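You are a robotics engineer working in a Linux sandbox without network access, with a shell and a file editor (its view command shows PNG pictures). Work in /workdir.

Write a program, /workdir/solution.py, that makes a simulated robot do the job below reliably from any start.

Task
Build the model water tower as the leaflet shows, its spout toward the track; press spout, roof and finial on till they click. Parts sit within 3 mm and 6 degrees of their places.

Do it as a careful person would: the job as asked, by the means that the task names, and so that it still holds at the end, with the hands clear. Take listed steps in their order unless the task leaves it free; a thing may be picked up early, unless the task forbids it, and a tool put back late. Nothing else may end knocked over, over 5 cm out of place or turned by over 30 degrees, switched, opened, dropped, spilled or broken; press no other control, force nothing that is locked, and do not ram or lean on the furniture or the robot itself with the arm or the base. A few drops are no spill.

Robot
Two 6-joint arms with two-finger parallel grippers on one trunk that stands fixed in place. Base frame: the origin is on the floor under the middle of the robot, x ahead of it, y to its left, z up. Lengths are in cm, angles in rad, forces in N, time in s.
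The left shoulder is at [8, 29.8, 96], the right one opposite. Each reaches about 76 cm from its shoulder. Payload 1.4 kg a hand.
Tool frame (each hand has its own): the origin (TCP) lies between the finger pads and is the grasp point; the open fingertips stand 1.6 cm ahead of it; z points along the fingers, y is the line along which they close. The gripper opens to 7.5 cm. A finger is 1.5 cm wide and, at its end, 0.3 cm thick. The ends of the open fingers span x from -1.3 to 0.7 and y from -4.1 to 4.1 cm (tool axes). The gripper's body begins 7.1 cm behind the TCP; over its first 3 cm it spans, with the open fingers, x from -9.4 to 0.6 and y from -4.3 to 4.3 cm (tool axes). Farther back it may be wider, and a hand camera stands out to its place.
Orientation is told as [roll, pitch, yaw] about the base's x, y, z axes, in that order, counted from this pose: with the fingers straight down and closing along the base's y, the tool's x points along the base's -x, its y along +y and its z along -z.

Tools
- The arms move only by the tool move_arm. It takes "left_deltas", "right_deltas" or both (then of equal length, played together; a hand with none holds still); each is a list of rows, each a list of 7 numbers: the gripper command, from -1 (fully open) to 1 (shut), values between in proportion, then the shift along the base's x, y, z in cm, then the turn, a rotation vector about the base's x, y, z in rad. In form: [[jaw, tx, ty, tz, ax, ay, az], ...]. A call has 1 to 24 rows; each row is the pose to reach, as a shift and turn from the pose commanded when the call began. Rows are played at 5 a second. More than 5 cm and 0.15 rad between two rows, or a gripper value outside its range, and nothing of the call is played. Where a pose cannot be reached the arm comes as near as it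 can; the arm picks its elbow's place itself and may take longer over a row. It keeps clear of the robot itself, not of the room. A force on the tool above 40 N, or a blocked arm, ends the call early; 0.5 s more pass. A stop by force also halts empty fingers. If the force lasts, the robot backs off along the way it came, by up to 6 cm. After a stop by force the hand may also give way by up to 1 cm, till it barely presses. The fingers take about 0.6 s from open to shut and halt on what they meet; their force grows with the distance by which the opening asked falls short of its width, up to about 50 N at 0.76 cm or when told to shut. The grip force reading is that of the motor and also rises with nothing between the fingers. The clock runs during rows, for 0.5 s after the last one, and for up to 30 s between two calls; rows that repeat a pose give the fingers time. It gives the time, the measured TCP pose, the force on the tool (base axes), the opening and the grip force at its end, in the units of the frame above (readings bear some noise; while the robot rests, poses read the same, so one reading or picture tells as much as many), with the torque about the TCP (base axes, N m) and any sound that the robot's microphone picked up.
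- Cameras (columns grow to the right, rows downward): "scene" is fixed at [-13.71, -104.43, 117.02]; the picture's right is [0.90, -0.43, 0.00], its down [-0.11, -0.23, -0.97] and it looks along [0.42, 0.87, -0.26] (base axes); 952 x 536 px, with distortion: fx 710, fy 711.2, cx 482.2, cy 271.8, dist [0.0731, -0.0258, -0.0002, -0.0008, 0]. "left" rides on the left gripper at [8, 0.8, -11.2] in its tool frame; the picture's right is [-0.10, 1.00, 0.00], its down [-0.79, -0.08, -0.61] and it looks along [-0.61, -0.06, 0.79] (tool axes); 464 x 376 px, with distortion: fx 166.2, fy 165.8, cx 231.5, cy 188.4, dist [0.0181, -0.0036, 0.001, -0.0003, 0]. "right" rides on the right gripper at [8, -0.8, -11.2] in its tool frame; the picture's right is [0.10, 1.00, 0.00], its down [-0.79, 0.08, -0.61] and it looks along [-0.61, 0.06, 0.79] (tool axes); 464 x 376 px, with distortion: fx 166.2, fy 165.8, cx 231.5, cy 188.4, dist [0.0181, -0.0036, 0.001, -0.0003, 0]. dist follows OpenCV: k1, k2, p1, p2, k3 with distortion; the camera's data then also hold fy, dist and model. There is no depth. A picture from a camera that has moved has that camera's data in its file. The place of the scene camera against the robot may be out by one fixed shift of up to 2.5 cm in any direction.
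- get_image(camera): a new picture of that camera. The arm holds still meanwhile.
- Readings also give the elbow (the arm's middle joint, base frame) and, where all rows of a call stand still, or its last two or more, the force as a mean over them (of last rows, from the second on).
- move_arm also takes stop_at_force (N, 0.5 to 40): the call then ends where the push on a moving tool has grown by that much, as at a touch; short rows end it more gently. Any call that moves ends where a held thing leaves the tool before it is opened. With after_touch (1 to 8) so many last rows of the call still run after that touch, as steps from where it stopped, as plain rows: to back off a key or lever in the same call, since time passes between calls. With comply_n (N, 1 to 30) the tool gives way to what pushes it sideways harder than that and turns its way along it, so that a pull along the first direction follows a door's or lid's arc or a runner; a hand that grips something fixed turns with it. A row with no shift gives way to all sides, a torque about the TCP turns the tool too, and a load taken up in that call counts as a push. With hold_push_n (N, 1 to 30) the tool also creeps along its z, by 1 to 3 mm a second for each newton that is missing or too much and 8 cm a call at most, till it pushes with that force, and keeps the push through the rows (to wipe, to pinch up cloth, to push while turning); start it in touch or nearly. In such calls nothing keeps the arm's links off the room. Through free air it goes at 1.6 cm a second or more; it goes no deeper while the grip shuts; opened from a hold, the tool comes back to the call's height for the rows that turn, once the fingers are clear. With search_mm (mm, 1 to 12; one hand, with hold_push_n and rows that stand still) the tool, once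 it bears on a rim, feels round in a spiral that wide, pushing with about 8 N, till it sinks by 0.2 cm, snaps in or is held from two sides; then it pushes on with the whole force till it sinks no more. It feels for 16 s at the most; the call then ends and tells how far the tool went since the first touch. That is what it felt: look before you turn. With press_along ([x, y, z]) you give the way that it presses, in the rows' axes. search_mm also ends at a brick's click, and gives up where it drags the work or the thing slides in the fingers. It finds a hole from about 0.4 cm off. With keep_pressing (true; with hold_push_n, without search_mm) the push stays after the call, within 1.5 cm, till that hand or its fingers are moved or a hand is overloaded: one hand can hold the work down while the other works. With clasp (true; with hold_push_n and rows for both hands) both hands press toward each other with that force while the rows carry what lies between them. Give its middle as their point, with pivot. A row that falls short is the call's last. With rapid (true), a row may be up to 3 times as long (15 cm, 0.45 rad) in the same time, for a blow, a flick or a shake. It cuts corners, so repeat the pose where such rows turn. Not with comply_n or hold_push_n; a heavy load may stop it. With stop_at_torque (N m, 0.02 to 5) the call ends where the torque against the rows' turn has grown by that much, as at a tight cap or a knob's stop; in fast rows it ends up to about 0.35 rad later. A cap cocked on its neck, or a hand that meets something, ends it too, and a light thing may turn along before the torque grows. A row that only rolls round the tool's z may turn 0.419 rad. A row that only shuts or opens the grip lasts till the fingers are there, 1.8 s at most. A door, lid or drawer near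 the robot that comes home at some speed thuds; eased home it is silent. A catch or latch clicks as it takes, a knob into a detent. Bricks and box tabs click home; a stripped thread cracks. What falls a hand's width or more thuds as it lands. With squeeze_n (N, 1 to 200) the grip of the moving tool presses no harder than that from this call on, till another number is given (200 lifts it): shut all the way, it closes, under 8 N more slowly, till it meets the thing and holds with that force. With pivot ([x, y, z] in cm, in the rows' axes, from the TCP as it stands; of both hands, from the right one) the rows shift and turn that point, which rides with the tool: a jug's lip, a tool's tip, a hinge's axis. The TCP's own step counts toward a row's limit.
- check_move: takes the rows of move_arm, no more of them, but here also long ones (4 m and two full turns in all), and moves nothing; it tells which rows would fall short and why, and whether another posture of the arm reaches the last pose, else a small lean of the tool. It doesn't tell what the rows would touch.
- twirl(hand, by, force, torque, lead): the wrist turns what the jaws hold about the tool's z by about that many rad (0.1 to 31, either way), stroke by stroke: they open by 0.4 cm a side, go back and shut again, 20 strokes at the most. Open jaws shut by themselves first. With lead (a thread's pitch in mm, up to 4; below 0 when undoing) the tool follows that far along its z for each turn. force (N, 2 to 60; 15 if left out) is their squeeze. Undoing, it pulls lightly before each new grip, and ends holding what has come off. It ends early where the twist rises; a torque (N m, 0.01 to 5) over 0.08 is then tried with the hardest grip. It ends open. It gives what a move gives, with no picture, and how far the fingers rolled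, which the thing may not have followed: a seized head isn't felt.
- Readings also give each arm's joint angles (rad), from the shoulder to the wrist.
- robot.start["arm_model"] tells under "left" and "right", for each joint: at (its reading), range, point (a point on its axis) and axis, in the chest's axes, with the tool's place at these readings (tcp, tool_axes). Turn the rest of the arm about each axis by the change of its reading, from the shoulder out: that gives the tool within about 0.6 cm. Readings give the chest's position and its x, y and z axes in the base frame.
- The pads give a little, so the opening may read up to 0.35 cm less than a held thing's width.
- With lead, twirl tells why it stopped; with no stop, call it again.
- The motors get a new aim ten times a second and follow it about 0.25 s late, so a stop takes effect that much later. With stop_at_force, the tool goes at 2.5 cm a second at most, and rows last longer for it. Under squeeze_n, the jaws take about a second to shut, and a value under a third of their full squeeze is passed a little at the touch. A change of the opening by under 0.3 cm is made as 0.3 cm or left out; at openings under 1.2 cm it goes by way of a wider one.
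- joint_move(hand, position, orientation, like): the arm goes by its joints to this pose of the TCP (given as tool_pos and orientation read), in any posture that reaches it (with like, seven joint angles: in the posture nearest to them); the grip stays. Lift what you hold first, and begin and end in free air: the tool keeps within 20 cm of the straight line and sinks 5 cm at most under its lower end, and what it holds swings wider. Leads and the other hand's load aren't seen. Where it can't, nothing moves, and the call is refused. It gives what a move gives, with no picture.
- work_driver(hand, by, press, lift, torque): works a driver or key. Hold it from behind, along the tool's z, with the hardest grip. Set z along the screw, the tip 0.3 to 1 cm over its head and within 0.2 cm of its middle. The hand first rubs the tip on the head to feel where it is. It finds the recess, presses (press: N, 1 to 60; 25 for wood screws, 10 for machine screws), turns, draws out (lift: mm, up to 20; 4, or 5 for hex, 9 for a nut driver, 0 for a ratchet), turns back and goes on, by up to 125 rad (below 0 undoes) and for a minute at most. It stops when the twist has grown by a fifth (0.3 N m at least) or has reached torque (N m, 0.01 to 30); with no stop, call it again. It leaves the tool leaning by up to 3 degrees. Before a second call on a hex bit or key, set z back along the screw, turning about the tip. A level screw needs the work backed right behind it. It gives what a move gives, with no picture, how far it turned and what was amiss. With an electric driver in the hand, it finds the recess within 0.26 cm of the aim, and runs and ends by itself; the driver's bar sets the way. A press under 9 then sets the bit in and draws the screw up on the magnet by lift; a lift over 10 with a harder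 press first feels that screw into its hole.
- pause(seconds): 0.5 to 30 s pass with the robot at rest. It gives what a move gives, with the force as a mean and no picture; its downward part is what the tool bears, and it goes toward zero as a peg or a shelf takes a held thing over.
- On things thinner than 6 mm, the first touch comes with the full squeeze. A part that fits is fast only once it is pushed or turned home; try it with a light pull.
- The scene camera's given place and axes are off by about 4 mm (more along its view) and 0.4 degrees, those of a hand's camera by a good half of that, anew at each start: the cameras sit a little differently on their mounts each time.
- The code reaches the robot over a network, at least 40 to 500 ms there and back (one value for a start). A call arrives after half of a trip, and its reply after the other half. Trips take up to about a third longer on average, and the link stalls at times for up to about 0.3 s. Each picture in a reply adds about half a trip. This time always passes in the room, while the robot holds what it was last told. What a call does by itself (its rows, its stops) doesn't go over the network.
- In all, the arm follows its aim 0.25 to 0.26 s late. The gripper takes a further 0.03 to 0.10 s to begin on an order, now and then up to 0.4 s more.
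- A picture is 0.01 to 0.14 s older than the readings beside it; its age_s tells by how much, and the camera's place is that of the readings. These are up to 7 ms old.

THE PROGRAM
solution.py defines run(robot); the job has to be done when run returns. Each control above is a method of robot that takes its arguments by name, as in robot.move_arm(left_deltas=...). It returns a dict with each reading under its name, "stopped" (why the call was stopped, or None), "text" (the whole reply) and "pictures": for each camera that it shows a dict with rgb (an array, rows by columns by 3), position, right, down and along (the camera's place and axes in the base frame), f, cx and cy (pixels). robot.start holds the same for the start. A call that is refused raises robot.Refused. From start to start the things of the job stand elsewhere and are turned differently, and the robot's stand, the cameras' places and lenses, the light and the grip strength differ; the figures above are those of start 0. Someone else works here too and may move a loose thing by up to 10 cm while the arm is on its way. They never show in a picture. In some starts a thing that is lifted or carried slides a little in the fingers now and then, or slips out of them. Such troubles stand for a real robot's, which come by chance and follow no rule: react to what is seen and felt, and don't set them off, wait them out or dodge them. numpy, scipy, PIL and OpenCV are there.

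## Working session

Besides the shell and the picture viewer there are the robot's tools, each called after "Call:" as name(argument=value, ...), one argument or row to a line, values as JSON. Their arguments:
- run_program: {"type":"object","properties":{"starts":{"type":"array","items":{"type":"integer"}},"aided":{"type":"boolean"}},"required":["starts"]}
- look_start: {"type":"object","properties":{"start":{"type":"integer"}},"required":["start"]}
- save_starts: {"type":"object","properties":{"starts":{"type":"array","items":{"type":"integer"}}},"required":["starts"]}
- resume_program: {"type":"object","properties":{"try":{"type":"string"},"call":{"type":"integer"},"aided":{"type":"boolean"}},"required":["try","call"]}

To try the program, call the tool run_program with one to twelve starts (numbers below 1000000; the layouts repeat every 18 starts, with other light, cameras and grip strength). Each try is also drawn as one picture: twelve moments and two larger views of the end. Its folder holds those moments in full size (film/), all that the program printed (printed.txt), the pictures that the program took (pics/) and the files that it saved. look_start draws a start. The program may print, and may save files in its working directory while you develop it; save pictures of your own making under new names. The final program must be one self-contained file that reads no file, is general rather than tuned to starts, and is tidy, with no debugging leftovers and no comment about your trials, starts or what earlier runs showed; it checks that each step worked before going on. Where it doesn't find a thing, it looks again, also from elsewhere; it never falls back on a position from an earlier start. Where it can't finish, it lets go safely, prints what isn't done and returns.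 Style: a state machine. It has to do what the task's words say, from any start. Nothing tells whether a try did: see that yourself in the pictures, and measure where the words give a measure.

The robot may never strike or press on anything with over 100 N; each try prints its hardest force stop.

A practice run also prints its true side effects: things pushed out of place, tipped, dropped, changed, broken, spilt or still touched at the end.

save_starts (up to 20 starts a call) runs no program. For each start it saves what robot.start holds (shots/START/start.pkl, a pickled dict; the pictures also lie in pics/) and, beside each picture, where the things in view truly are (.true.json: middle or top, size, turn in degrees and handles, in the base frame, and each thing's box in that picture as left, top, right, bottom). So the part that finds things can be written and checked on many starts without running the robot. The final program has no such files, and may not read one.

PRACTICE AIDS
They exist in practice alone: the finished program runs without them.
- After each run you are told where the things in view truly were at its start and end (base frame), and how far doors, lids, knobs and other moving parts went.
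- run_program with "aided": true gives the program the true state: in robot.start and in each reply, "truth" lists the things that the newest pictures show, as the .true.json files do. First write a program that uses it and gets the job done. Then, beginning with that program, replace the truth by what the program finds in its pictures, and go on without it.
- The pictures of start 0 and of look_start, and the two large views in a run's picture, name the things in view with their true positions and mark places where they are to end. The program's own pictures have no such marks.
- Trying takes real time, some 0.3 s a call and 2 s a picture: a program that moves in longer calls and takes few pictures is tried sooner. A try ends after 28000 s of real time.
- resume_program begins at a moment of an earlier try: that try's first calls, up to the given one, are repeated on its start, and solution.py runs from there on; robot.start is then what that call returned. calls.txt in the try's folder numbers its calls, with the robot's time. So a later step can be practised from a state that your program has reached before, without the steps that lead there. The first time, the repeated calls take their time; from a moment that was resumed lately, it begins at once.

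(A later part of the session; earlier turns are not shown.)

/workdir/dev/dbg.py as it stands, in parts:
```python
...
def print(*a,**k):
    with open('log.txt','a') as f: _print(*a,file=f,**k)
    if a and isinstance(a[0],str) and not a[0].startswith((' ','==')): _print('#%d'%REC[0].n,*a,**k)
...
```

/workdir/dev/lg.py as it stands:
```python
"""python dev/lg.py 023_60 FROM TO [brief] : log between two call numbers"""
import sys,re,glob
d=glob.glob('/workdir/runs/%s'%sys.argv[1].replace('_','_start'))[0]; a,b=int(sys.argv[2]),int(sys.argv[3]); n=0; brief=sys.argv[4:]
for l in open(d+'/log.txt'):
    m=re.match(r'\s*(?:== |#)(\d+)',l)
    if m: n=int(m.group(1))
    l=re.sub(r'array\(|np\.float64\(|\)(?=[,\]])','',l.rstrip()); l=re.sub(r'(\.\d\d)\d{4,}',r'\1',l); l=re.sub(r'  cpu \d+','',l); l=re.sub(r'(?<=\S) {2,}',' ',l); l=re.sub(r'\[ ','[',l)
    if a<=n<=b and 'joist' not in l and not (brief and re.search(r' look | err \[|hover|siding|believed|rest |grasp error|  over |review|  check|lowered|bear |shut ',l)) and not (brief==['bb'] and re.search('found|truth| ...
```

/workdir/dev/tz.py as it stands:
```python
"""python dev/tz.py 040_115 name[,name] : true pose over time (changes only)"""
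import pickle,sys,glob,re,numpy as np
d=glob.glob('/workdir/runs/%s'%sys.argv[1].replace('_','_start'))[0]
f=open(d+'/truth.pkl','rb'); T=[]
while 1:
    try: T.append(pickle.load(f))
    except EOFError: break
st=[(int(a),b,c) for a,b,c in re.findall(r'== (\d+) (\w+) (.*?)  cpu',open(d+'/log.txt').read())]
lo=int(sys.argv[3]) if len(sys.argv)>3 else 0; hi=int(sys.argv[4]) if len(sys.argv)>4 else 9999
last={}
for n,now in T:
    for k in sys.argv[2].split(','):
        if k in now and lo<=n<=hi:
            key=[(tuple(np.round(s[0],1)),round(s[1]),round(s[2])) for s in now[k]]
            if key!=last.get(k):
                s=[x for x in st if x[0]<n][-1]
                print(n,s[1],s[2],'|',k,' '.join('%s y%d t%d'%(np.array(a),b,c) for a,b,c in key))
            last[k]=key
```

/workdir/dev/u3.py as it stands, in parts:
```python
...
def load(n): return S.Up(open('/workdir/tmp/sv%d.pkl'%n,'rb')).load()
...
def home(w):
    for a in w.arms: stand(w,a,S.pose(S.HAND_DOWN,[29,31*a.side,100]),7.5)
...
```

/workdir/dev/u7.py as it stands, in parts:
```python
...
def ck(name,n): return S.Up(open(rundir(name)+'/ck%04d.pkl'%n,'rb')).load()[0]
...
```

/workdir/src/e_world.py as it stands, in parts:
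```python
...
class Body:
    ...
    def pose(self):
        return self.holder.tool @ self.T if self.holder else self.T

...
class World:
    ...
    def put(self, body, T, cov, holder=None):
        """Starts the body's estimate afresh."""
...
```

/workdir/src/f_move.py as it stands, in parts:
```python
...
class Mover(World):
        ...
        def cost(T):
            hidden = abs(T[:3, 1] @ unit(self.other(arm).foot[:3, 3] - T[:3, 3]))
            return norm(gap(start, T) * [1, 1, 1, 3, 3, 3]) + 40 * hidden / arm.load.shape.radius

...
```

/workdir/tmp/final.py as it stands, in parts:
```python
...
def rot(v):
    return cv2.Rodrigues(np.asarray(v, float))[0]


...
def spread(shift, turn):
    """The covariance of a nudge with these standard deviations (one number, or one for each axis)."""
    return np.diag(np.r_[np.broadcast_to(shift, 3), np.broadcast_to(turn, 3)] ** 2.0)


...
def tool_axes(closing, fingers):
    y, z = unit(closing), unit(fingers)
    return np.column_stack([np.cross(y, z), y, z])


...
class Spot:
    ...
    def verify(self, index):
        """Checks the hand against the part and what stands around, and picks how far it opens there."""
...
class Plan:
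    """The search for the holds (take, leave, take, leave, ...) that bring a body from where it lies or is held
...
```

```bash
cd /workdir && python dev/lg.py 041_115 443 760 | grep -v " look \|hover\|review\|believed\|over 0" | cut -c1-170 | head -230
```

```text
== 443 CHECK spout
         ('platform', 1, 26.3, 72, 0.25, 0.58, 0.86, 'TAKEN') ('spout', 1, 3.4, 42, 0.57, 0.7, 0.32, 'TAKEN') spout err [0.83 -0.06 -0.61] y-5 t6
  check [0.287 -0.148 0.081 -0.027 -0.064 -0.078] lean 0.74
         spout err [0.04 0.12 -0.12] y-5 t6
  check [0.014 -0.033 0.187 -0.036 -0.065 -0.09 ] lean 0.26
== 449 CHOOSE spout
      truth [31.3 -0.9 83.3] (-71.0, 6) est [31.108 -0.849 83.188] -71 4
== 449 CHECK platform
         atform err [0.09 0.05 -0.03] y-2 t0
  check [0.198 -0.161 0.601 0.006 0.001 -0.038] lean 0.25
         atform err [0.11 0.03 -0. ] y-2 t0
  check [0.313 -0.147 0.622 0.002 0.002 -0.038] lean 0.26
         atform err [0.15 0.01 -0.01] y-2 t0
  check [0.365 -0.16 0.613 -0.004 -0.004 -0.037] lean 0.29
         atform err [0.18 0.01 -0.03] y-2 t0
  check [0.396 -0.149 0.595 -0.002 -0.005 -0.034] lean 0.32
         atform err [0.07 -0.07 0. ] y-2 t0
  check [0.291 -0.247 0.629 -0.015 0.007 -0.044] lean 0.17
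check: the platform does not sit in its place
== 462 RECOVER platform
== 462 CHOOSE platform
      truth [35.7 0.8 81.6] (-68.0, 0) est [35.542 0.663 81.607] -69 1
== 462 CHECK bent
         bent err [0.07 0.01 -0.01] y0 t0
  check [0.035 0.036 0.034 0.004 -0.001 -0.002] lean 0.00
         bent err [0.06 0.01 -0.01] y0 t0
  check [0.035 0.036 0.035 0.004 -0. -0.002] lean 0.00
== 467 CHOOSE bent
== 467 CHECK bent
         bent err [0.07 -0.04 -0.02] y0 t0
  check [-0.017 -0.042 0.028 -0.003 0.005 -0.016] lean 0.00
         bent err [0.07 -0.04 -0.02] y0 t0
  check [-0.018 -0.042 0.028 -0.003 0.004 -0.016] lean 0.00
== 472 CHOOSE bent
== 472 INSPECT platform
      found 224 platform [35.572 0.708 81.542] [-0. 0.011 1. ] 0.63/116 0.71/120
      found 222 platform [35.554 0.665 81.599] [0.004 0.014 1. ] 0.64/114 0.70/122
      rest platform [-0. -0. -0.003 0.014 -0.004 -0. ] 0.93
== 480 PLAN platform
      truth [35.7 0.8 81.6] (-68.0, 0) est [35.554 0.665 81.598] -68 1
   plan [('left', [35.7, 0.7, 81.9], [-0. , -0.01, -1. ], 5.8, 7.5, ('left', [35.4, 0.9, 81.2], [-0., -0., -1.], 5.8, 7.5] 0.00
== 480 TAKE platform
         atform err [0.09 -0.02 0. ] y-2 t0
         atform err [0.09 -0.02 -0. ] y-2 t0
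         atform err [0.1 -0.02 -0.01] y-2 t0
  grasp error [-0. -0.021 0.003 0.002 -0. 0.003]
  shut 5.7 5.8 [0. 0.3 -0.6]
   #491 TRUE MOVE spout [31.4 -1.3 83.3] [31.4 -1.3 85.6] -63.0 5
         atform err [0.12 0.03 -0.06] y-2 t0
== 492 PLAN platform
   plan [('left', [35.6, 0.7, 84.1], [-0. , -0.01, -1. ], 5.7, None, ('left', [35.3, 0.9, 81.2], [-0., -0., -1.], 5.7, 7.4] 8.25e-06
== 492 FIT platform
   #493 TRUE MOVE spout [31.4 -1.3 85.6] [31.2 -1.3 84.9] -60.0 5
         atform err [0.1 -0.01 -0.14] y0 t0
   #497 TRUE MOVE spout [31.2 -1.3 84.9] [31.2 -1.3 84.2] -60.0 5
         atform err [0.09 -0.03 -0.07] y1 t0
         atform err [0.16 0.03 -0.16] y0 t0
         atform err [0.16 0.13 -0.04] y0 t0
         atform err [0.09 0. -0.04] y0 t0
   #509 TRUE MOVE spout [31.2 -1.3 83.6] [31.2 -1.3 83.1] -61.0 5
     home sunk 0.69 [3.9 -3.3 6.3] 81.37 []
== 511 RELEASE platform
         bent err [0.06 -0.04 -0.02] y0 t0
  lean -0.05
== 517 CHECK platform
         atform err [0.04 0.07 0.01] y0 t0
  check [-0.062 0.028 0.044 0.001 0.006 -0.001] lean -0.02
== 519 CHOOSE platform
      truth [35.4 0.9 81. ] (-66.0, 0) est [35.222 0.892 81.016] -66 0
== 519 CHECK spout
         spout err [-0.05 0.38 -0.06] y5 t5
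  check [0.009 -0.018 0.147 -0.033 -0.058 -0.052] lean -0.02
         spout err [0.05 0.58 -0.18] y5 t5
  check [0.058 0.369 0.05 0.064 -0.033 -0.025] lean -0.02
         ('spout', 1, 3.1, 39, 0.57, 0.62, 0.51, 'TAKEN') spout err [0.27 -0.03 -0.26] y5 t5
  check [0.1 -0.013 -0.059 0.095 0.02 0.111] lean -0.02
== 529 CHOOSE spout
      truth [31.1 -1.2 82.7] (-61.0, 5) est [31.074 -1.28 82.522] -60 5
== 529 REGRIP spout
   plan [('right', [32. , -0.7, 82.4], [0.28, 0.88, -0.38], 3.98, 5.68)]
== 529 PRESS spout
         spout err [0.2 0.04 -0.13] y5 t5
         ('trestle rack', 1, 3.5, 49, 0.62, 0.7, 0.21, 'TAKEN') spout err [0.2 0.05 -0.1 ] y5 t5
         spout err [0.21 0.06 -0.09] y5 t5
  grasp error [0.018 0.023 0.044 -0.003 0.002 0.002]
     askew 0.115
     pinch 4 3.88 3.98 [1.2 0.4 -0.4]
         spout err [0.27 -0.07 -0.03] y-4 t0
         spout err [0.28 -0.04 -0.05] y-4 t0
         ('spout', 1, 3.6, 37, 0.47, 0.6, 0.08, 'TAKEN') spout err [0.2 -0. -0.15] y-4 t0
         spout err [0.22 0.06 -0.13] y-4 t0
press: the plan for the right hand is out of date
== 549 RECOVER spout
== 552 CHOOSE spout
      truth [31.1 -0.9 82.8] (-70.0, 0) est [31.097 -0.906 82.674] -67 3
== 552 CHECK spout
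         ('trestle rack', 1, 5.3, 64, 0.62, 0.68, 0.24, 'TAKEN') spout err [0.25 0.09 -0.11] y-4 t0
  check [-0.017 0.022 0.042 -0.02 0.075 -0.02 ] lean 0.10
         ('footing', 1, 7.9, 104, 0.49, 0.55, 0.68, 'TAKEN') ('trestle rack', 1, 7.0, 9, 0.21, 0.74, 1.37, 'TAKEN') ('spout', 1, 4.3, 55, 0.62, 0.66, 0.1, 'TAKEN') spout 
  check [-0.056 0.005 0.111 -0.016 0.018 -0.055] lean 0.10
== 558 CHOOSE spout
      truth [31.1 -0.9 82.8] (-70.0, 0) est [30.503 -1.167 82.689] -69 1
== 558 REGRIP spout
   plan [('right', [31.5, -0.8, 82.5], [0.25, 0.89, -0.39], 3.98, 5.68)]
== 558 PRESS spout
         ('spout', 1, 7.2, 35, 0.32, 0.58, 0.19, 'TAKEN') spout err [0.18 -0.08 0.02] y-4 t0
         ('trestle rack', 1, 6.6, 51, 0.54, 0.55, 0.33, 'TAKEN') ('spout', 1, 3.1, 39, 0.49, 0.56, 0.08, 'TAKEN') spout err [0.31 -0.04 0.01] y-4 t0
press: the plan for the right hand is out of date
== 565 RECOVER spout
== 570 CHOOSE spout
      truth [31.1 -0.9 82.8] (-70.0, 0) est [30.801 -1.264 82.811] -61 7
== 570 CHECK spout
  check [-0.019 -0.011 0.097 -0.069 0.092 0.087] lean 0.06
         ('trestle rack', 1, 9.4, 19, 0.73, 0.79, 0.29, 'TAKEN') ('spout', 1, 5.4, 56, 0.49, 0.54, 0.12, 'TAKEN') spout err [0.18 -0.11 -0.08] y-4 t0
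  check [-0.026 -0.001 0.135 -0.006 0.022 0.063] lean 0.07
         spout err [0.17 -0.09 -0.09] y-4 t0
  check [-0.024 -0.004 0.13 -0.003 0.021 0.062] lean 0.07
== 577 CHOOSE spout
      truth [31.1 -0.9 82.8] (-70.0, 0) est [30.73 -1.264 82.691] -63 1
== 577 REGRIP spout
   plan [('right', [31.8, -1.1, 82.5], [0.19, 0.93, -0.3 ], 4.09, 5.79)]
== 577 PRESS spout
         spout err [0.2 -0.1 -0.1] y-4 t0
         spout err [0.28 -0.08 -0.1 ] y-4 t0
         spout err [0.31 -0.08 -0.09] y-4 t0
  grasp error [-0.001 -0.075 -0.002 0.003 0.001 0.001]
     askew 0.067
     pinch 4 4.01 4.09 [0.4 0.5 -0.7]
         spout err [0.37 0.02 0.04] y-3 t5
         spout err [0.37 0.04 0.03] y-3 t5
         spout err [0.37 0.04 0.02] y-3 t5
  grasp error [-0.05 -0.057 0.038 0.01 -0.003 -0.01 ]
     askew 0.075
     pinch 4 4.03 4.09 [0. -0.8 -0.4]
   #596 TRUE MOVE spout [31. -0.8 82.8] [31.2 -1.2 82.7] -62.0 6
         spout err [0.29 0.19 0.02] y4 t6
         spout err [0.3 0.2 0.04] y4 t6
         spout err [0.3 0.18 0.03] y4 t6
  grasp error [0.06 -0.042 -0.069 0.003 0.002 -0.008]
     askew 0.112
     pinch 4 4.01 4.09 [0.3 -0.6 -0.6]
         spout err [0.31 -0.16 -0.1 ] y-5 t0
         spout err [0.32 -0.15 -0.09] y-5 t0
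         spout err [0.34 -0.14 -0.09] y-5 t0
  grasp error [-0.089 -0.003 -0.014 -0.009 0.01 0.007]
     askew 0.056
     pinch 4 4.01 4.09 [0.7 -0.8 -0.7]
         spout err [0.42 0.02 -0.01] y1 t6
         spout err [0.43 0.01 -0.01] y1 t6
         spout err [0.43 -0. -0.01] y1 t6
         spout err [0.43 -0.01 -0.02] y1 t6
  grasp error [-0.027 -0.105 -0.048 0.003 -0.007 0. ]
     askew 0.144
     pinch 12 3.93 4.09 [-0.2 -0.3 0. ]
     pinch 25 3.89 4.09 [0.3 0.1 0. ]
     pinch 40 3.88 4.09 [0.2 0. 1. ]
== 628 CHECK spout
         spout err [0.36 -0.08 -0.06] y-1 t3
  check [0.007 0.047 0.145 0.054 0.001 0.132] lean 0.22
         spout err [0.29 -0.1 -0.03] y-1 t3
  check [-0.017 0.028 0.169 0.051 0.006 0.117] lean 0.17
== 635 CHOOSE spout
      truth [31.1 -1. 82.7] (-67.0, 3) est [30.795 -1.353 82.677] -60 3
== 635 CHECK platform
         atform err [0.19 -0.01 -0. ] y0 t0
  check [-0.006 0.028 0.027 0.008 0.012 -0. ] lean 0.15
         atform err [0.17 -0.02 0. ] y0 t0
  check [-0.007 0.03 0.033 0.007 0.012 -0. ] lean 0.13
== 640 CHOOSE platform
      truth [35.4 1. 81. ] (-66.0, 0) est [34.992 0.755 81.011] -66 1
== 640 REGRIP spout
   plan [('right', [32.2, -1. , 82.4], [0.82, -0.17, -0.54], 3.80, 5.50)]
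== 640 PRESS spout
         ('spout', 1, 7.4, 32, 0.43, 0.64, 0.05, 'TAKEN') spout err [0.21 0.04 -0.07] y-1 t3
         spout err [0.23 0.05 -0.06] y-1 t3
         spout err [0.23 0.06 -0.07] y-1 t3
  grasp error [-0.052 0.087 -0.06 0.007 0.007 -0.002]
     askew 0.005
     pinch 12 3.5 3.80 [-0.5 0. 0.8]
== 651 CHECK spout
         spout err [0.15 0.07 -0.1 ] y-1 t0
  check [0.029 -0.011 0.147 -0.012 0.005 -0.041] lean 0.19
         ('footing', 1, 8.6, 96, 0.56, 0.66, 0.36, 'TAKEN') ('trestle rack', 1, 8.2, 10, 0.62, 0.84, 1.08, 'TAKEN') spout err [0.14 0.1 -0.05] y-1 t0
  check [-0.004 0.017 0.148 -0.013 0.035 -0.032] lean 0.18
== 657 CHOOSE spout
      truth [31.2 -0.9 82.8] (-67.0, 0) est [30.501 -1.078 82.748] -68 2
== 657 CHECK platform
         atform err [0.22 0.09 0.01] y0 t0
  check [-0.009 0.024 0.035 0.007 0.013 -0.001] lean 0.18
         atform err [0.19 0.08 0.01] y0 t0
  check [0.045 0.047 0.026 0.006 0.013 -0.001] lean 0.15
== 662 CHOOSE platform
      truth [35.4 0.9 81. ] (-66.0, 0) est [34.895 0.675 81.013] -67 1
== 662 REGRIP spout
   plan [('left', [31.9, -0.2, 82.2], [0.78, -0.23, -0.59], 3.80, 5.50)]
== 662 PRESS spout
         ('platform', 1, 5.8, 92, 0.57, 0.63, 0.23, 'TAKEN') ('spout', 1, 8.3, 41, 0.55, 0.71, 0.09, 'TAKEN') spout err [0.23 -0.23 -0.22] y-1 t0
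         spout err [0.23 -0.26 -0.23] y-1 t0
         spout err [0.2 -0.26 -0.22] y-1 t0
         spout err [0.21 -0.27 -0.22] y-1 t0
  grasp error [-0.086 0.071 -0.015 0.007 0.006 -0.006]
     askew 0.070
   #674 TRUE MOVE platform [35.4 0.9 81. ] [35.5 1.1 81.9] -65.0 12
     pinch 4 3.21 3.80 [0.2 -0.3 -0.5]
   #675 TRUE MOVE platform [35.5 1.1 81.9] [35.4 1. 81. ] -66.0 0
         spout err [0.26 -0.24 -0.23] y2 t5
press: the plan for the left hand is out of date
== 678 RECOVER spout
== 681 CHOOSE spout
      truth [31.1 -1.1 82.7] (-64.0, 5) est [30.658 -1.651 82.475] -59 5
== 681 CHECK spout
         spout err [0.28 -0.23 -0.22] y2 t5
  check [0.002 -0.023 0.245 0.05 -0.078 0.142] lean 0.19
         ('platform', 1, 7.4, 86, 0.58, 0.6, 0.24, 'TAKEN') spout err [0.32 -0.03 -0.17] y2 t5
  check [0.021 -0.018 0.217 0.087 -0.039 0.151] lean 0.24
== 684 CHOOSE spout
      truth [31.1 -1.1 82.7] (-64.0, 5) est [30.83 -1.411 82.527] -58 5
== 684 REGRIP spout
   plan [('right', [32.1, -0.6, 82.2], [0.71, 0.37, -0.6 ], 3.80, 5.50)]
== 684 PRESS spout
         spout err [0.24 -0.1 -0.14] y2 t5
         ('spout', 1, 7.8, 54, 0.36, 0.54, 0.13, 'TAKEN') spout err [0.23 0.06 -0.14] y2 t5
         ('platform', 1, 5.0, 86, 0.57, 0.6, 0.12, 'TAKEN') spout err [0.3 0.11 -0.22] y2 t5
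         spout err [0.34 0.1 -0.24] y2 t5
         spout err [0.35 0.09 -0.26] y2 t5
  grasp error [0.036 -0.059 -0.031 0.007 0.006 -0.002]
     askew 0.025
   #699 TRUE MOVE platform [35.4 1. 81. ] [35.5 0.8 82. ] -67.0 13
     pinch 12 3.15 3.80 [-0.6 -0.2 0.2]
   #700 TRUE MOVE platform [35.5 0.8 82. ] [35.4 0.9 81. ] -64.0 0
```

```bash
cd /workdir/dev && grep -l press_grips *.py; for f in u3 u7 u8; do echo "--- $f"; cat $f.py | cut -c1-260; done; cd ..; python dev/tz.py 041_115 platform,spout 577 700
```

```text
exp4.py
u3.py
u4.py
u5.py
u9.py
--- u3
"""offline planning on the surveyed layouts"""
from replay import *
import time
from numpy import degrees
def load(n): return S.Up(open('/workdir/tmp/sv%d.pkl'%n,'rb')).load()
def stand(w,arm,T,width):
    arm.reads(arm.kin.forward(arm.joints(T,-1))); arm.width=width
def home(w):
    for a in w.arms: stand(w,a,S.pose(S.HAND_DOWN,[29,31*a.side,100]),7.5)
S.print=lambda *a,**k:None
if __name__=='__main__':
  for n in map(int,sys.argv[1:]):
    w=load(n); out=[]; used=[]
    for st in w.steps:
        home(w)
        b=next(b for b in w.parts if b.part is st.part and b not in used); used.append(b); t=time.process_time()
        if b.T is None: out.append(b.name+' LOST'); w.put(b,st.seat,S.spread(.1,.01)); b.base=st.base; continue
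        if b.part is S.CASING and b.T[2,2]<-.5: w.reframe(b,S.pose(S.rot(np.pi*S.X),6.9*S.Z))
        if not b.base: w.rest(b)
        p=S.Plan(w,b,S.grips_of(b.part)); h=p.to_seat(st.seat,st.entry); t=time.process_time()-t
        s='%s:%s %.1f'%(b.name[-6:-2],'NONE' if h is None else ''.join(x.arm.name[0] for x in h[::2]),p.cost)+(' %.0fs'%t if t>8 else '')
        w.put(b,st.seat,S.spread(.1,.01)); b.base=st.base
        if h:
            hold=h[-1]; s+=' L%.0f'%degrees(S.angle(hold.tool[:3,2],-S.Z))
            arm=hold.arm; T=S.shifted(hold.tool,(st.mouth+.3)*S.Z); stand(w,arm,T,hold.width); w.put(b,S.inv(hold.twin@hold.grip),S.spread(.1,.01),arm)
            got=[]; w.travel=lambda a,T,o=None: got.append((a,T)); t=time.process_time()
            w.watch(arm,st,[T,S.backed(hold.tool,3.5)]); eye=(got[0][1]@got[0][0].mount)[:3,3]-st.seat[:3,3]
            s+=' w%.0f/%.0f'%(S.norm(eye),time.process_time()-t)
            w.put(b,st.seat,S.spread(.1,.01)); b.base=st.base
            if st.click:
                if hold.tool[2,2]>-0.8 or b.part is S.SPOUT:
                    g=S.Plan(w,b,S.press_grips(b.part),0*S.Z).in_place(); hold=g and g[0]
                    s+=' P'+('NONE' if not g else hold.arm.name[0]+'%.0f'%degrees(S.angle(hold.tool[:3,2],-S.Z)))
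        out.append(s)
    print(n,' | '.join(out),flush=True)
--- u7
from u3 import *
globals().update({k:v for k,v in S.__dict__.items() if k not in ('print','__name__','run')})
def ck(name,n): return S.Up(open(rundir(name)+'/ck%04d.pkl'%n,'rb')).load()[0]
def why(room,q,width,load=None):
    arm=room.arm; joints,axes,T=arm.chain(q); links=link_spheres(joints,axes,T,arm.kin.wrist_in_tool)
    hand=apply(T,HAND_POINTS+np.outer(HAND_SIDES*width/2,Y)); pts=np.vstack([hand,links[3:]]); rad=np.r_[HAND_RADII,LINK_RADII[3:]]
    r=[('table',(pts[:,2]-rad).min()-72),('wall',room.wall-(pts[:,1]+rad).max()),('self',(cdist(hand[::3],links[:10])-LINK_RADII[:10]).min()+1)]
    for i,(s,P) in enumerate(room.things):
        d=s.distance(P,pts)-rad; r.append(('%s@%s'%(np.round(s.high-s.low,1),np.round(apply(inv(T),pts[d.argmin()]),1)),d.min()))
    if len(room.spheres):
        ap=cdist(pts,room.spheres)-LINK_RADII-rad[:,None]-.5; r.append(('sph%d@%s'%(ap.min(0).argmin(),np.round(apply(inv(T),pts[ap.min(1).argmin()]),1)),ap.min()))
    return [(n,round(float(d),2)) for n,d in sorted(r,key=lambda x:x[1])[:2]]
--- u8
"""python u8.py PART n... : offline plan for one part"""
from u3 import *
name=sys.argv[1]
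for n in map(int,sys.argv[2:]):
    w=load(n); used=[]
    for st in w.steps:
        home(w)
        b=next(b for b in w.parts if b.part is st.part and b not in used); used.append(b); t=time.process_time()
        if name in b.name:
            if not b.base: w.rest(b)
            p=S.Plan(w,b,S.grips_of(b.part)); h=p.to_seat(st.seat,st.entry); t=time.process_time()-t
            d=lambda x:'%s%s w%.1f L%.0f @%s'%(x.arm.name[0],'XYZ'[int(abs(x.grip[:3,1]).argmax())],x.width,degrees(S.angle(x.tool[:3,2],-S.Z)),x.tool[:2,3].round().astype(int))
            print(n,'%.1f %.0fs'%(p.cost,t),'up',b.T[2,:3].round(1),' | '.join(d(x) for x in h or []),flush=True)
            break
        w.put(b,st.seat,S.spread(.1,.01)); b.base=st.base
577 CHECK spout | platform [35.4  0.9 81. ] y-66 t0
577 CHECK spout | spout [31.1 -0.9 82.8] y-70 t0
586 PRESS spout | platform [35.4  1.  81.1] y-66 t1
586 PRESS spout | spout [31.1 -0.9 82.8] y-69 t0
587 PRESS spout | platform [35.4  0.9 81. ] y-66 t0
587 PRESS spout | spout [31.  -0.9 82.7] y-69 t5
595 PRESS spout | platform [35.5  1.1 81.3] y-65 t6
595 PRESS spout | spout [31.  -0.8 82.8] y-68 t4
596 PRESS spout | platform [35.4  1.  81. ] y-66 t0
596 PRESS spout | spout [31.2 -1.2 82.7] y-62 t6
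604 PRESS spout | platform [35.5  1.  81.1] y-66 t1
604 PRESS spout | spout [31.2 -1.1 82.7] y-62 t5
605 PRESS spout | platform [35.4  1.  81. ] y-66 t0
605 PRESS spout | spout [31.1 -0.8 82.8] y-71 t0
613 PRESS spout | platform [35.5  1.  81.1] y-66 t0
613 PRESS spout | spout [31.1 -0.8 82.8] y-70 t0
614 PRESS spout | platform [35.4  1.  81. ] y-66 t0
614 PRESS spout | spout [31.1 -1.1 82.7] y-65 t6
624 PRESS spout | platform [35.5  1.  81.1] y-66 t1
624 PRESS spout | spout [31.2 -1.1 82.6] y-64 t6
626 PRESS spout | platform [35.5  1.  81.1] y-66 t0
627 PRESS spout | platform [35.4  1.  81. ] y-66 t0
627 PRESS spout | spout [31.1 -1.  82.7] y-67 t3
649 PRESS spout | platform [35.7  1.  81.3] y-66 t2
649 PRESS spout | spout [31.2 -0.9 82.7] y-66 t8
650 PRESS spout | platform [35.4  0.9 81. ] y-66 t0
650 PRESS spout | spout [31.2 -0.9 82.8] y-67 t0
674 PRESS spout | platform [35.5  1.1 81.9] y-65 t12
674 PRESS spout | spout [30.9 -1.  82.6] y-66 t15
675 PRESS spout | platform [35.4  1.  81. ] y-66 t0
675 PRESS spout | spout [31.1 -1.1 82.7] y-64 t5
699 PRESS spout | platform [35.5  0.8 82. ] y-67 t13
699 PRESS spout | spout [30.9 -1.2 82.5] y-66 t17
700 PRESS spout | platform [35.4  0.9 81. ] y-64 t0
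700 PRESS spout | spout [31.2 -1.2 82.7] y-63 t3
```

```bash
cd /workdir && for r in 034_12 034_23 034_59 035_108 035_109 035_116 035_118 035_121 039_110 039_111 039_112 039_123 039_124 040_113 040_114; do d=runs/${r/_/_start}; n=$(grep -m1 "heard: snap" $d/log.txt | grep -o "#[0-9]*" | tr -d '#'); echo "$r snap@$n: $(python dev/tz.py $r platform,spout $((n-3)) $((n+1)) | sed -e 's/PRESS spout | //; s/platform/P/; s/spout/S/; s/\[[0-9. -]* \([0-9.]*\) *\]/\1/' | tr '\n' ';')"; done; python dev/tz.py 039_110 platform,spout 350 386; cat dev/u9.py
```

```text
034_12 snap@399: 396 P  y-82 t0;396 S 82.8 y-81 t0;398 P 81.1 y-82 t0;398 S 82.7 y-82 t2;399 P 81.1 y-82 t1;399 S 82.6 y-82 t3;400 P  y-82 t0;400 S 82.6 y-82 t0;
034_23 snap@334: 331 P  y-172 t0;331 S 82.7 y-171 t6;334 P 81.4 y-173 t2;334 S 82.8 y-172 t2;335 P  y-173 t0;335 S 82.6 y-172 t0;
034_59 snap@401: 398 P  y-171 t0;398 S 82.7 y-174 t5;400 P 81.1 y-172 t1;400 S 82.6 y-173 t5;401 P 81.3 y-172 t3;402 P  y-171 t0;402 S 82.6 y-173 t0;
035_108 snap@337: 334 P  y-81 t0;334 S 82.8 y-88 t0;336 P 81.1 y-81 t1;336 S 82.8 y-87 t0;337 S 82.7 y-87 t1;338 P  y-81 t0;338 S 82.6 y-87 t0;
035_109 snap@332: 329 P  y76 t0;329 S 82.7 y81 t5;331 P 81.1 y76 t1;331 S 82.6 y81 t5;332 P 81.2 y76 t1;332 S 82.6 y81 t5;333 P  y76 t0;333 S 82.6 y81 t0;
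035_116 snap@381: 378 P  y-69 t0;378 S 82.7 y-71 t5;380 P 81.1 y-68 t2;380 S 82.7 y-69 t5;381 P 81.2 y-68 t3;381 S 82.6 y-69 t4;382 P  y-68 t0;382 S 82.6 y-69 t0;
035_118 snap@361: 358 P  y-34 t0;358 S 82.7 y-33 t3;360 P 81.1 y-34 t1;360 S 82.9 y-33 t1;361 P 81.3 y-34 t0;362 P  y-34 t0;362 S 82.6 y-33 t0;
035_121 snap@405: 402 P  y-95 t0;402 S 82.8 y-94 t0;404 P 81.1 y-95 t0;404 S 82.7 y-94 t1;405 P 81.2 y-95 t1;405 S 82.7 y-94 t1;406 P  y-95 t0;406 S 82.6 y-94 t0;
039_110 snap@384: 381 P  y-103 t0;381 S 82.8 y-104 t0;383 P 81.1 y-103 t1;383 S 82.9 y-104 t1;384 P 81.3 y-103 t1;384 S 82.8 y-103 t1;385 P  y-103 t0;385 S 82.6 y-103 t0;
039_111 snap@382: 379 P  y93 t0;379 S 82.8 y94 t0;381 P 81.1 y94 t1;381 S 82.9 y94 t0;382 P 81.2 y93 t1;382 S 82.8 y94 t1;383 P  y93 t0;383 S 82.6 y94 t0;
039_112 snap@363: 360 P  y-168 t0;360 S 82.7 y-171 t6;362 P 81.1 y-167 t2;362 S 82.7 y-170 t5;363 P 81.2 y-167 t2;363 S 82.6 y-169 t5;364 P  y-167 t0;364 S 82.6 y-169 t0;
039_123 snap@398: 395 P 81. y-12 t0;395 S 82.8 y-12 t0;397 P 81.1 y-12 t1;397 S 82.9 y-12 t1;398 P 81.2 y-11 t0;398 S 82.8 y-12 t2;399 P 81. y-11 t0;399 S 82.6 y-12 t0;
039_124 snap@389: 386 P  y-2 t0;386 S 82.7 y-3 t6;389 P 81.2 y-2 t0;389 S 82.8 y-1 t0;390 P  y-2 t0;390 S 82.6 y-2 t0;
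040_113 snap@345: 342 P  y-171 t0;342 S 82.7 y-166 t5;345 P 81.4 y-171 t4;345 S 82.7 y-168 t4;346 P  y-172 t0;346 S 82.6 y-168 t0;
040_114 snap@361: 358 P  y-9 t0;358 S 82.7 y-12 t6;361 P 81.3 y-9 t4;361 S 82.6 y-11 t4;362 P  y-10 t0;362 S 82.6 y-12 t0;
350 PRESS spout | platform [41.5 -8.5 81. ] y-103 t0
350 PRESS spout | spout [36.9 -7.6 82.7] y-99 t5
354 PRESS spout | platform [41.7 -8.5 81.1] y-103 t1
354 PRESS spout | spout [37.1 -7.4 82.9] y-105 t1
355 PRESS spout | platform [41.5 -8.5 81. ] y-103 t0
355 PRESS spout | spout [36.8 -7.4 82.6] y-103 t6
363 PRESS spout | platform [41.6 -8.5 81.1] y-103 t2
363 PRESS spout | spout [37.  -7.4 82.7] y-104 t5
364 PRESS spout | platform [41.6 -8.5 81.2] y-103 t2
366 PRESS spout | platform [41.5 -8.5 81. ] y-103 t0
366 PRESS spout | spout [37.  -7.4 82.8] y-104 t0
383 PRESS spout | platform [41.6 -8.6 81.1] y-103 t1
383 PRESS spout | spout [37.  -7.5 82.9] y-104 t1
384 PRESS spout | platform [41.6 -8.6 81.3] y-103 t1
384 PRESS spout | spout [37.  -7.5 82.8] y-103 t1
385 PRESS spout | platform [41.5 -8.5 81. ] y-103 t0
385 PRESS spout | spout [36.9 -7.5 82.6] y-103 t0
from u7 import *
G=press_grips(SPOUT); rng=np.random.default_rng(1)
for n in map(int,sys.argv[1:]):
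    w=load(n); used=[]
    for st in w.steps[:5]:
        b=next(b for b in w.parts if b.part is st.part and b not in used); used.append(b); w.put(b,st.seat,spread(.1,.01)); b.base=st.base
    home(w); p=Plan(w,b,[],G,0*Z); s=p.source
    for i in zip(*np.nonzero(np.isfinite(s.cost))):
        if i not in s.openings: s.verify(i)
    idx=sorted(zip(*np.nonzero(np.isfinite(s.cost))),key=lambda i:s.cost[i]+p.costs[i[1]]); out=[]
    for i in idx[:24:3]:
        h=Hold(s,i); a=h.arm; room=Room(w,a); q=a.joints(backed(h.tool,STAND_OFF))
        V=w.viewpoint(room,b,[],b.centre,[(a,h.tool@a.mount)],LOW_RISES)
        for q0 in (a.q,a.joints(V)):
            t=time.process_time(); r=room.path(q0,q,7.5,None,w.rng); out.append('%s/%.0f'%(r and len(r),time.process_time()-t))
    print(n,len(idx),' '.join(out),flush=True)
```

```bash
cd /workdir/dev && ls ../tmp/sv*.pkl | tr '\n' ' '; cat > u10.py <<'E'
from u7 import *
TILTS=(0,0.12,0.22,0.32,0.39,0.45,0.52,0.58)
def grips():
    found, top, edge = [], np.array([0, 0.57, 3.0]), np.array([0, -0.7, -0.93]); meta=[]
    for tilt, swing, sense in itertools.product(TILTS, np.radians(np.arange(-96, 97, 6)), (1, -1)):
        axis, ahead = rot(-tilt * X) @ Z, rot(-tilt * X) @ Y
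        R = tool_axes(sense * axis, rot(swing * axis) @ ahead)
        span = (top - edge) @ R
        across = 0.05 - max(span[0], 0)
        on_finger = [across, -span[1] / 2, min(0.8, 1.6 + 1.2 * across)]
        found.append((pose(R, edge + 0.1 * Z - R @ on_finger), abs(span[1]), 0)); meta.append((tilt,round(np.degrees(swing))))
    return found,meta
G,M=grips()
for n in sys.argv[1:]:
    if '@' in n:
        w=ck(n.split('@')[0],int(n.split('@')[1])); b=w.steps[4].body; b.failed=[]
        for x in w.bodies: x.riders=[]
    else:
        w=load(int(n)); used=[]
        for x in w.bodies: x.riders=[]
        for st in w.steps[:5]:
            b=next(b for b in w.parts if b.part is st.part and b not in used); used.append(b); w.put(b,st.seat,spread(.1,.01)); b.base=st.base
    home(w); p=Plan(w,b,G,0*Z); s=p.source
    reach={t:0 for t in TILTS}
    for i in zip(*np.nonzero(np.isfinite(s.cost))):
        reach[M[i[1]][0]]+=1
        if i not in s.openings: s.verify(i)
    out=[]
    for t in TILTS:
        idx=[i for i in zip(*np.nonzero(np.isfinite(s.cost))) if M[i[1]][0]==t]
        if idx:
            i=min(idx,key=lambda i:s.cost[i]); out.append('%2d/%2d %s%+3d %.1f'%(len(idx),reach[t],'lr'[i[0]],M[i[1]][1],s.cost[i]))
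        else: out.append(' -/%2d         '%reach[t])
    print('%3s'%n[-3:],'|'.join(out),flush=True)
E
export OMP_NUM_THREADS=1; time python u10.py 040_start115@425 0 1 2 3 4 5 6 7 8 9 10 11 12 13 14 15 16 17
```

```text
../tmp/sv0.pkl ../tmp/sv1.pkl ../tmp/sv10.pkl ../tmp/sv11.pkl ../tmp/sv12.pkl ../tmp/sv13.pkl ../tmp/sv14.pkl ../tmp/sv15.pkl ../tmp/sv16.pkl ../tmp/sv17.pkl ../tmp/sv2.pkl ../tmp/sv3.pkl ../tmp/sv4.pkl ../tmp/sv5.pkl ../tmp/sv6.pkl ../tmp/sv7.pkl ../tmp/sv8.pkl ../tmp/sv9.pkl Traceback (most recent call last):
  File "/workdir/dev/u10.py", line 16, in <module>
    w=ck(n.split('@')[0],int(n.split('@')[1])); b=w.steps[4].body; b.failed=[]
  File "/workdir/dev/u7.py", line 3, in ck
    def ck(name,n): return S.Up(open(rundir(name)+'/ck%04d.pkl'%n,'rb')).load()[0]
                                     ~~~~~~^^^^^^
  File "/workdir/dev/replay.py", line 11, in rundir
    def rundir(name): return sorted(glob.glob('/workdir/runs/%s'%name.replace('_','_start')))[0]
                             ~~~~~~~~~~~~~~~~~~~~~~~~~~~~~~~~~~~~~~~~~~~~~~~~~~~~~~~~~~~~~~~~^^^
IndexError: list index out of range

real	0m2.041s
user	0m1.650s
sys	0m0.328s
```

```bash
cd /workdir/dev && export OMP_NUM_THREADS=1; time python u10.py 040_115@425 0 1 2 3 4 5 6 7 8 9 10 11 12 13 14 15 16 17
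```

```text
425  -/ 0         | -/ 6         | 3/17 r+66 2.8| 5/26 r+60 2.0| 9/34 r+60 1.5|16/45 r+54 1.2|22/46 r+48 1.1|25/46 l +0 0.7
  0 36/39 r +6 1.5|44/46 r +0 1.3|51/53 l +0 1.1|63/65 l +0 0.9|65/67 l +0 0.8|63/67 l +0 0.8|62/66 l +0 0.7|59/63 l +0 0.6
  1  3/ 3 r-78 3.4| 4/ 4 r-78 2.0| 4/ 4 r-78 1.9| 5/ 5 r-78 1.8| 6/ 6 r-78 1.7| 5/ 5 r-78 1.7| 5/ 5 r-78 1.6| 5/ 5 r-78 1.5
  2  -/ 4         | 1/13 l-72 4.8| 2/25 l-66 3.5|14/39 l-12 1.8|38/46 r +6 0.8|45/49 l +0 0.8|46/49 l +0 0.7|47/50 l +0 0.6
  3  2/ 3 l+90 5.5| 3/ 4 l+90 2.2| 3/ 4 l+90 2.1| 3/ 4 l+90 2.1| 3/ 3 l+90 2.1| 3/ 3 l+90 2.1| 5/ 5 l+90 2.2| 5/ 5 l+84 2.1
  4  -/ 0         | 6/ 9 l-18 1.5| 8/19 l-12 1.1|10/35 l-12 1.0|10/42 l -6 0.8|11/44 l -6 0.8|12/45 l -6 0.7|12/45 l +0 0.6
  5  8/13 l+12 2.7|15/19 l+18 1.3|17/21 l+18 1.1|17/20 l+12 0.9|18/20 l +0 0.8|19/19 l +0 0.8|20/20 l +0 0.7|19/19 l +0 0.6
  6  3/ 6 r+12 2.2|11/16 r +0 1.3|19/27 r +0 1.1|32/41 r +0 0.9|34/42 r +0 0.8|35/43 r +0 0.8|36/43 r +0 0.7|37/43 r +0 0.6
  7  -/ 0         | -/ 5         | -/12         | 4/24 r+60 2.4| 5/29 r+60 1.6|12/41 r+60 1.3|19/46 r+48 0.9|25/46 l +0 0.6
  8  -/ 2         | 4/15 r+60 2.2|12/27 r+54 1.6|44/46 r +0 0.9|47/47 r +0 0.8|48/48 l +0 0.8|47/47 l +0 0.7|48/48 l +0 0.6
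  9  6/ 7 l+60 2.9| 9/ 9 l+72 1.5| 8/ 8 l+72 1.4| 9/ 9 l+72 1.3| 8/ 9 l+72 1.3| 8/ 8 l+66 1.2| 8/ 8 l+66 1.1| 8/ 8 l+60 1.0
 10  9/12 l-48 3.1|25/27 r+12 1.3|39/41 r +0 1.1|48/48 r +0 0.9|46/46 r +0 0.8|44/45 r +0 0.8|44/45 r +0 0.7|44/46 r +0 0.6
 11  -/ 0         | 6/ 6 r +0 1.5|10/10 r +0 1.1|14/17 r +0 0.9|20/26 r +0 0.8|22/33 r +0 0.8|25/36 r +0 0.7|26/35 r +0 0.6
 12 11/16 l +0 1.8|31/35 l -6 1.3|50/54 l +0 1.1|65/69 l +0 0.9|65/68 l +0 0.8|62/67 l +0 0.8|61/65 l +0 0.7|61/64 l +0 0.6
 13  -/ 3         | -/ 9         | -/20         | 1/27 l-72 4.7|18/32 r -6 1.6|35/38 l +0 0.8|44/46 l +0 0.7|53/56 l +0 0.6
 14 13/14 r+24 2.0|29/30 r+12 1.3|46/47 r +0 1.1|45/46 r +0 0.9|45/46 r +0 0.8|44/46 r +0 0.8|44/46 r +0 0.7|45/47 r +0 0.6
 15 15/24 r-12 1.8|26/32 r-12 1.3|33/39 r-12 1.1|32/38 r -6 0.9|31/37 r +0 0.8|30/34 r +0 0.8|29/32 r -6 0.7|27/28 r -6 0.6
 16  -/ 0         | 4/ 5 r+12 1.9| 7/13 r +6 1.1|11/25 r +0 0.9|10/33 r +0 0.8|10/45 r +0 0.8| 9/46 r +0 0.7|10/48 r +0 0.6
 17  -/ 0         | -/ 0         | 3/ 3 l+42 2.3| 7/ 8 l+42 1.7| 7/ 9 l +6 1.3| 8/10 l +6 0.9| 8/10 l +6 0.7| 9/11 l +6 0.6
real	0m19.587s
user	0m19.261s
sys	0m0.304s
```

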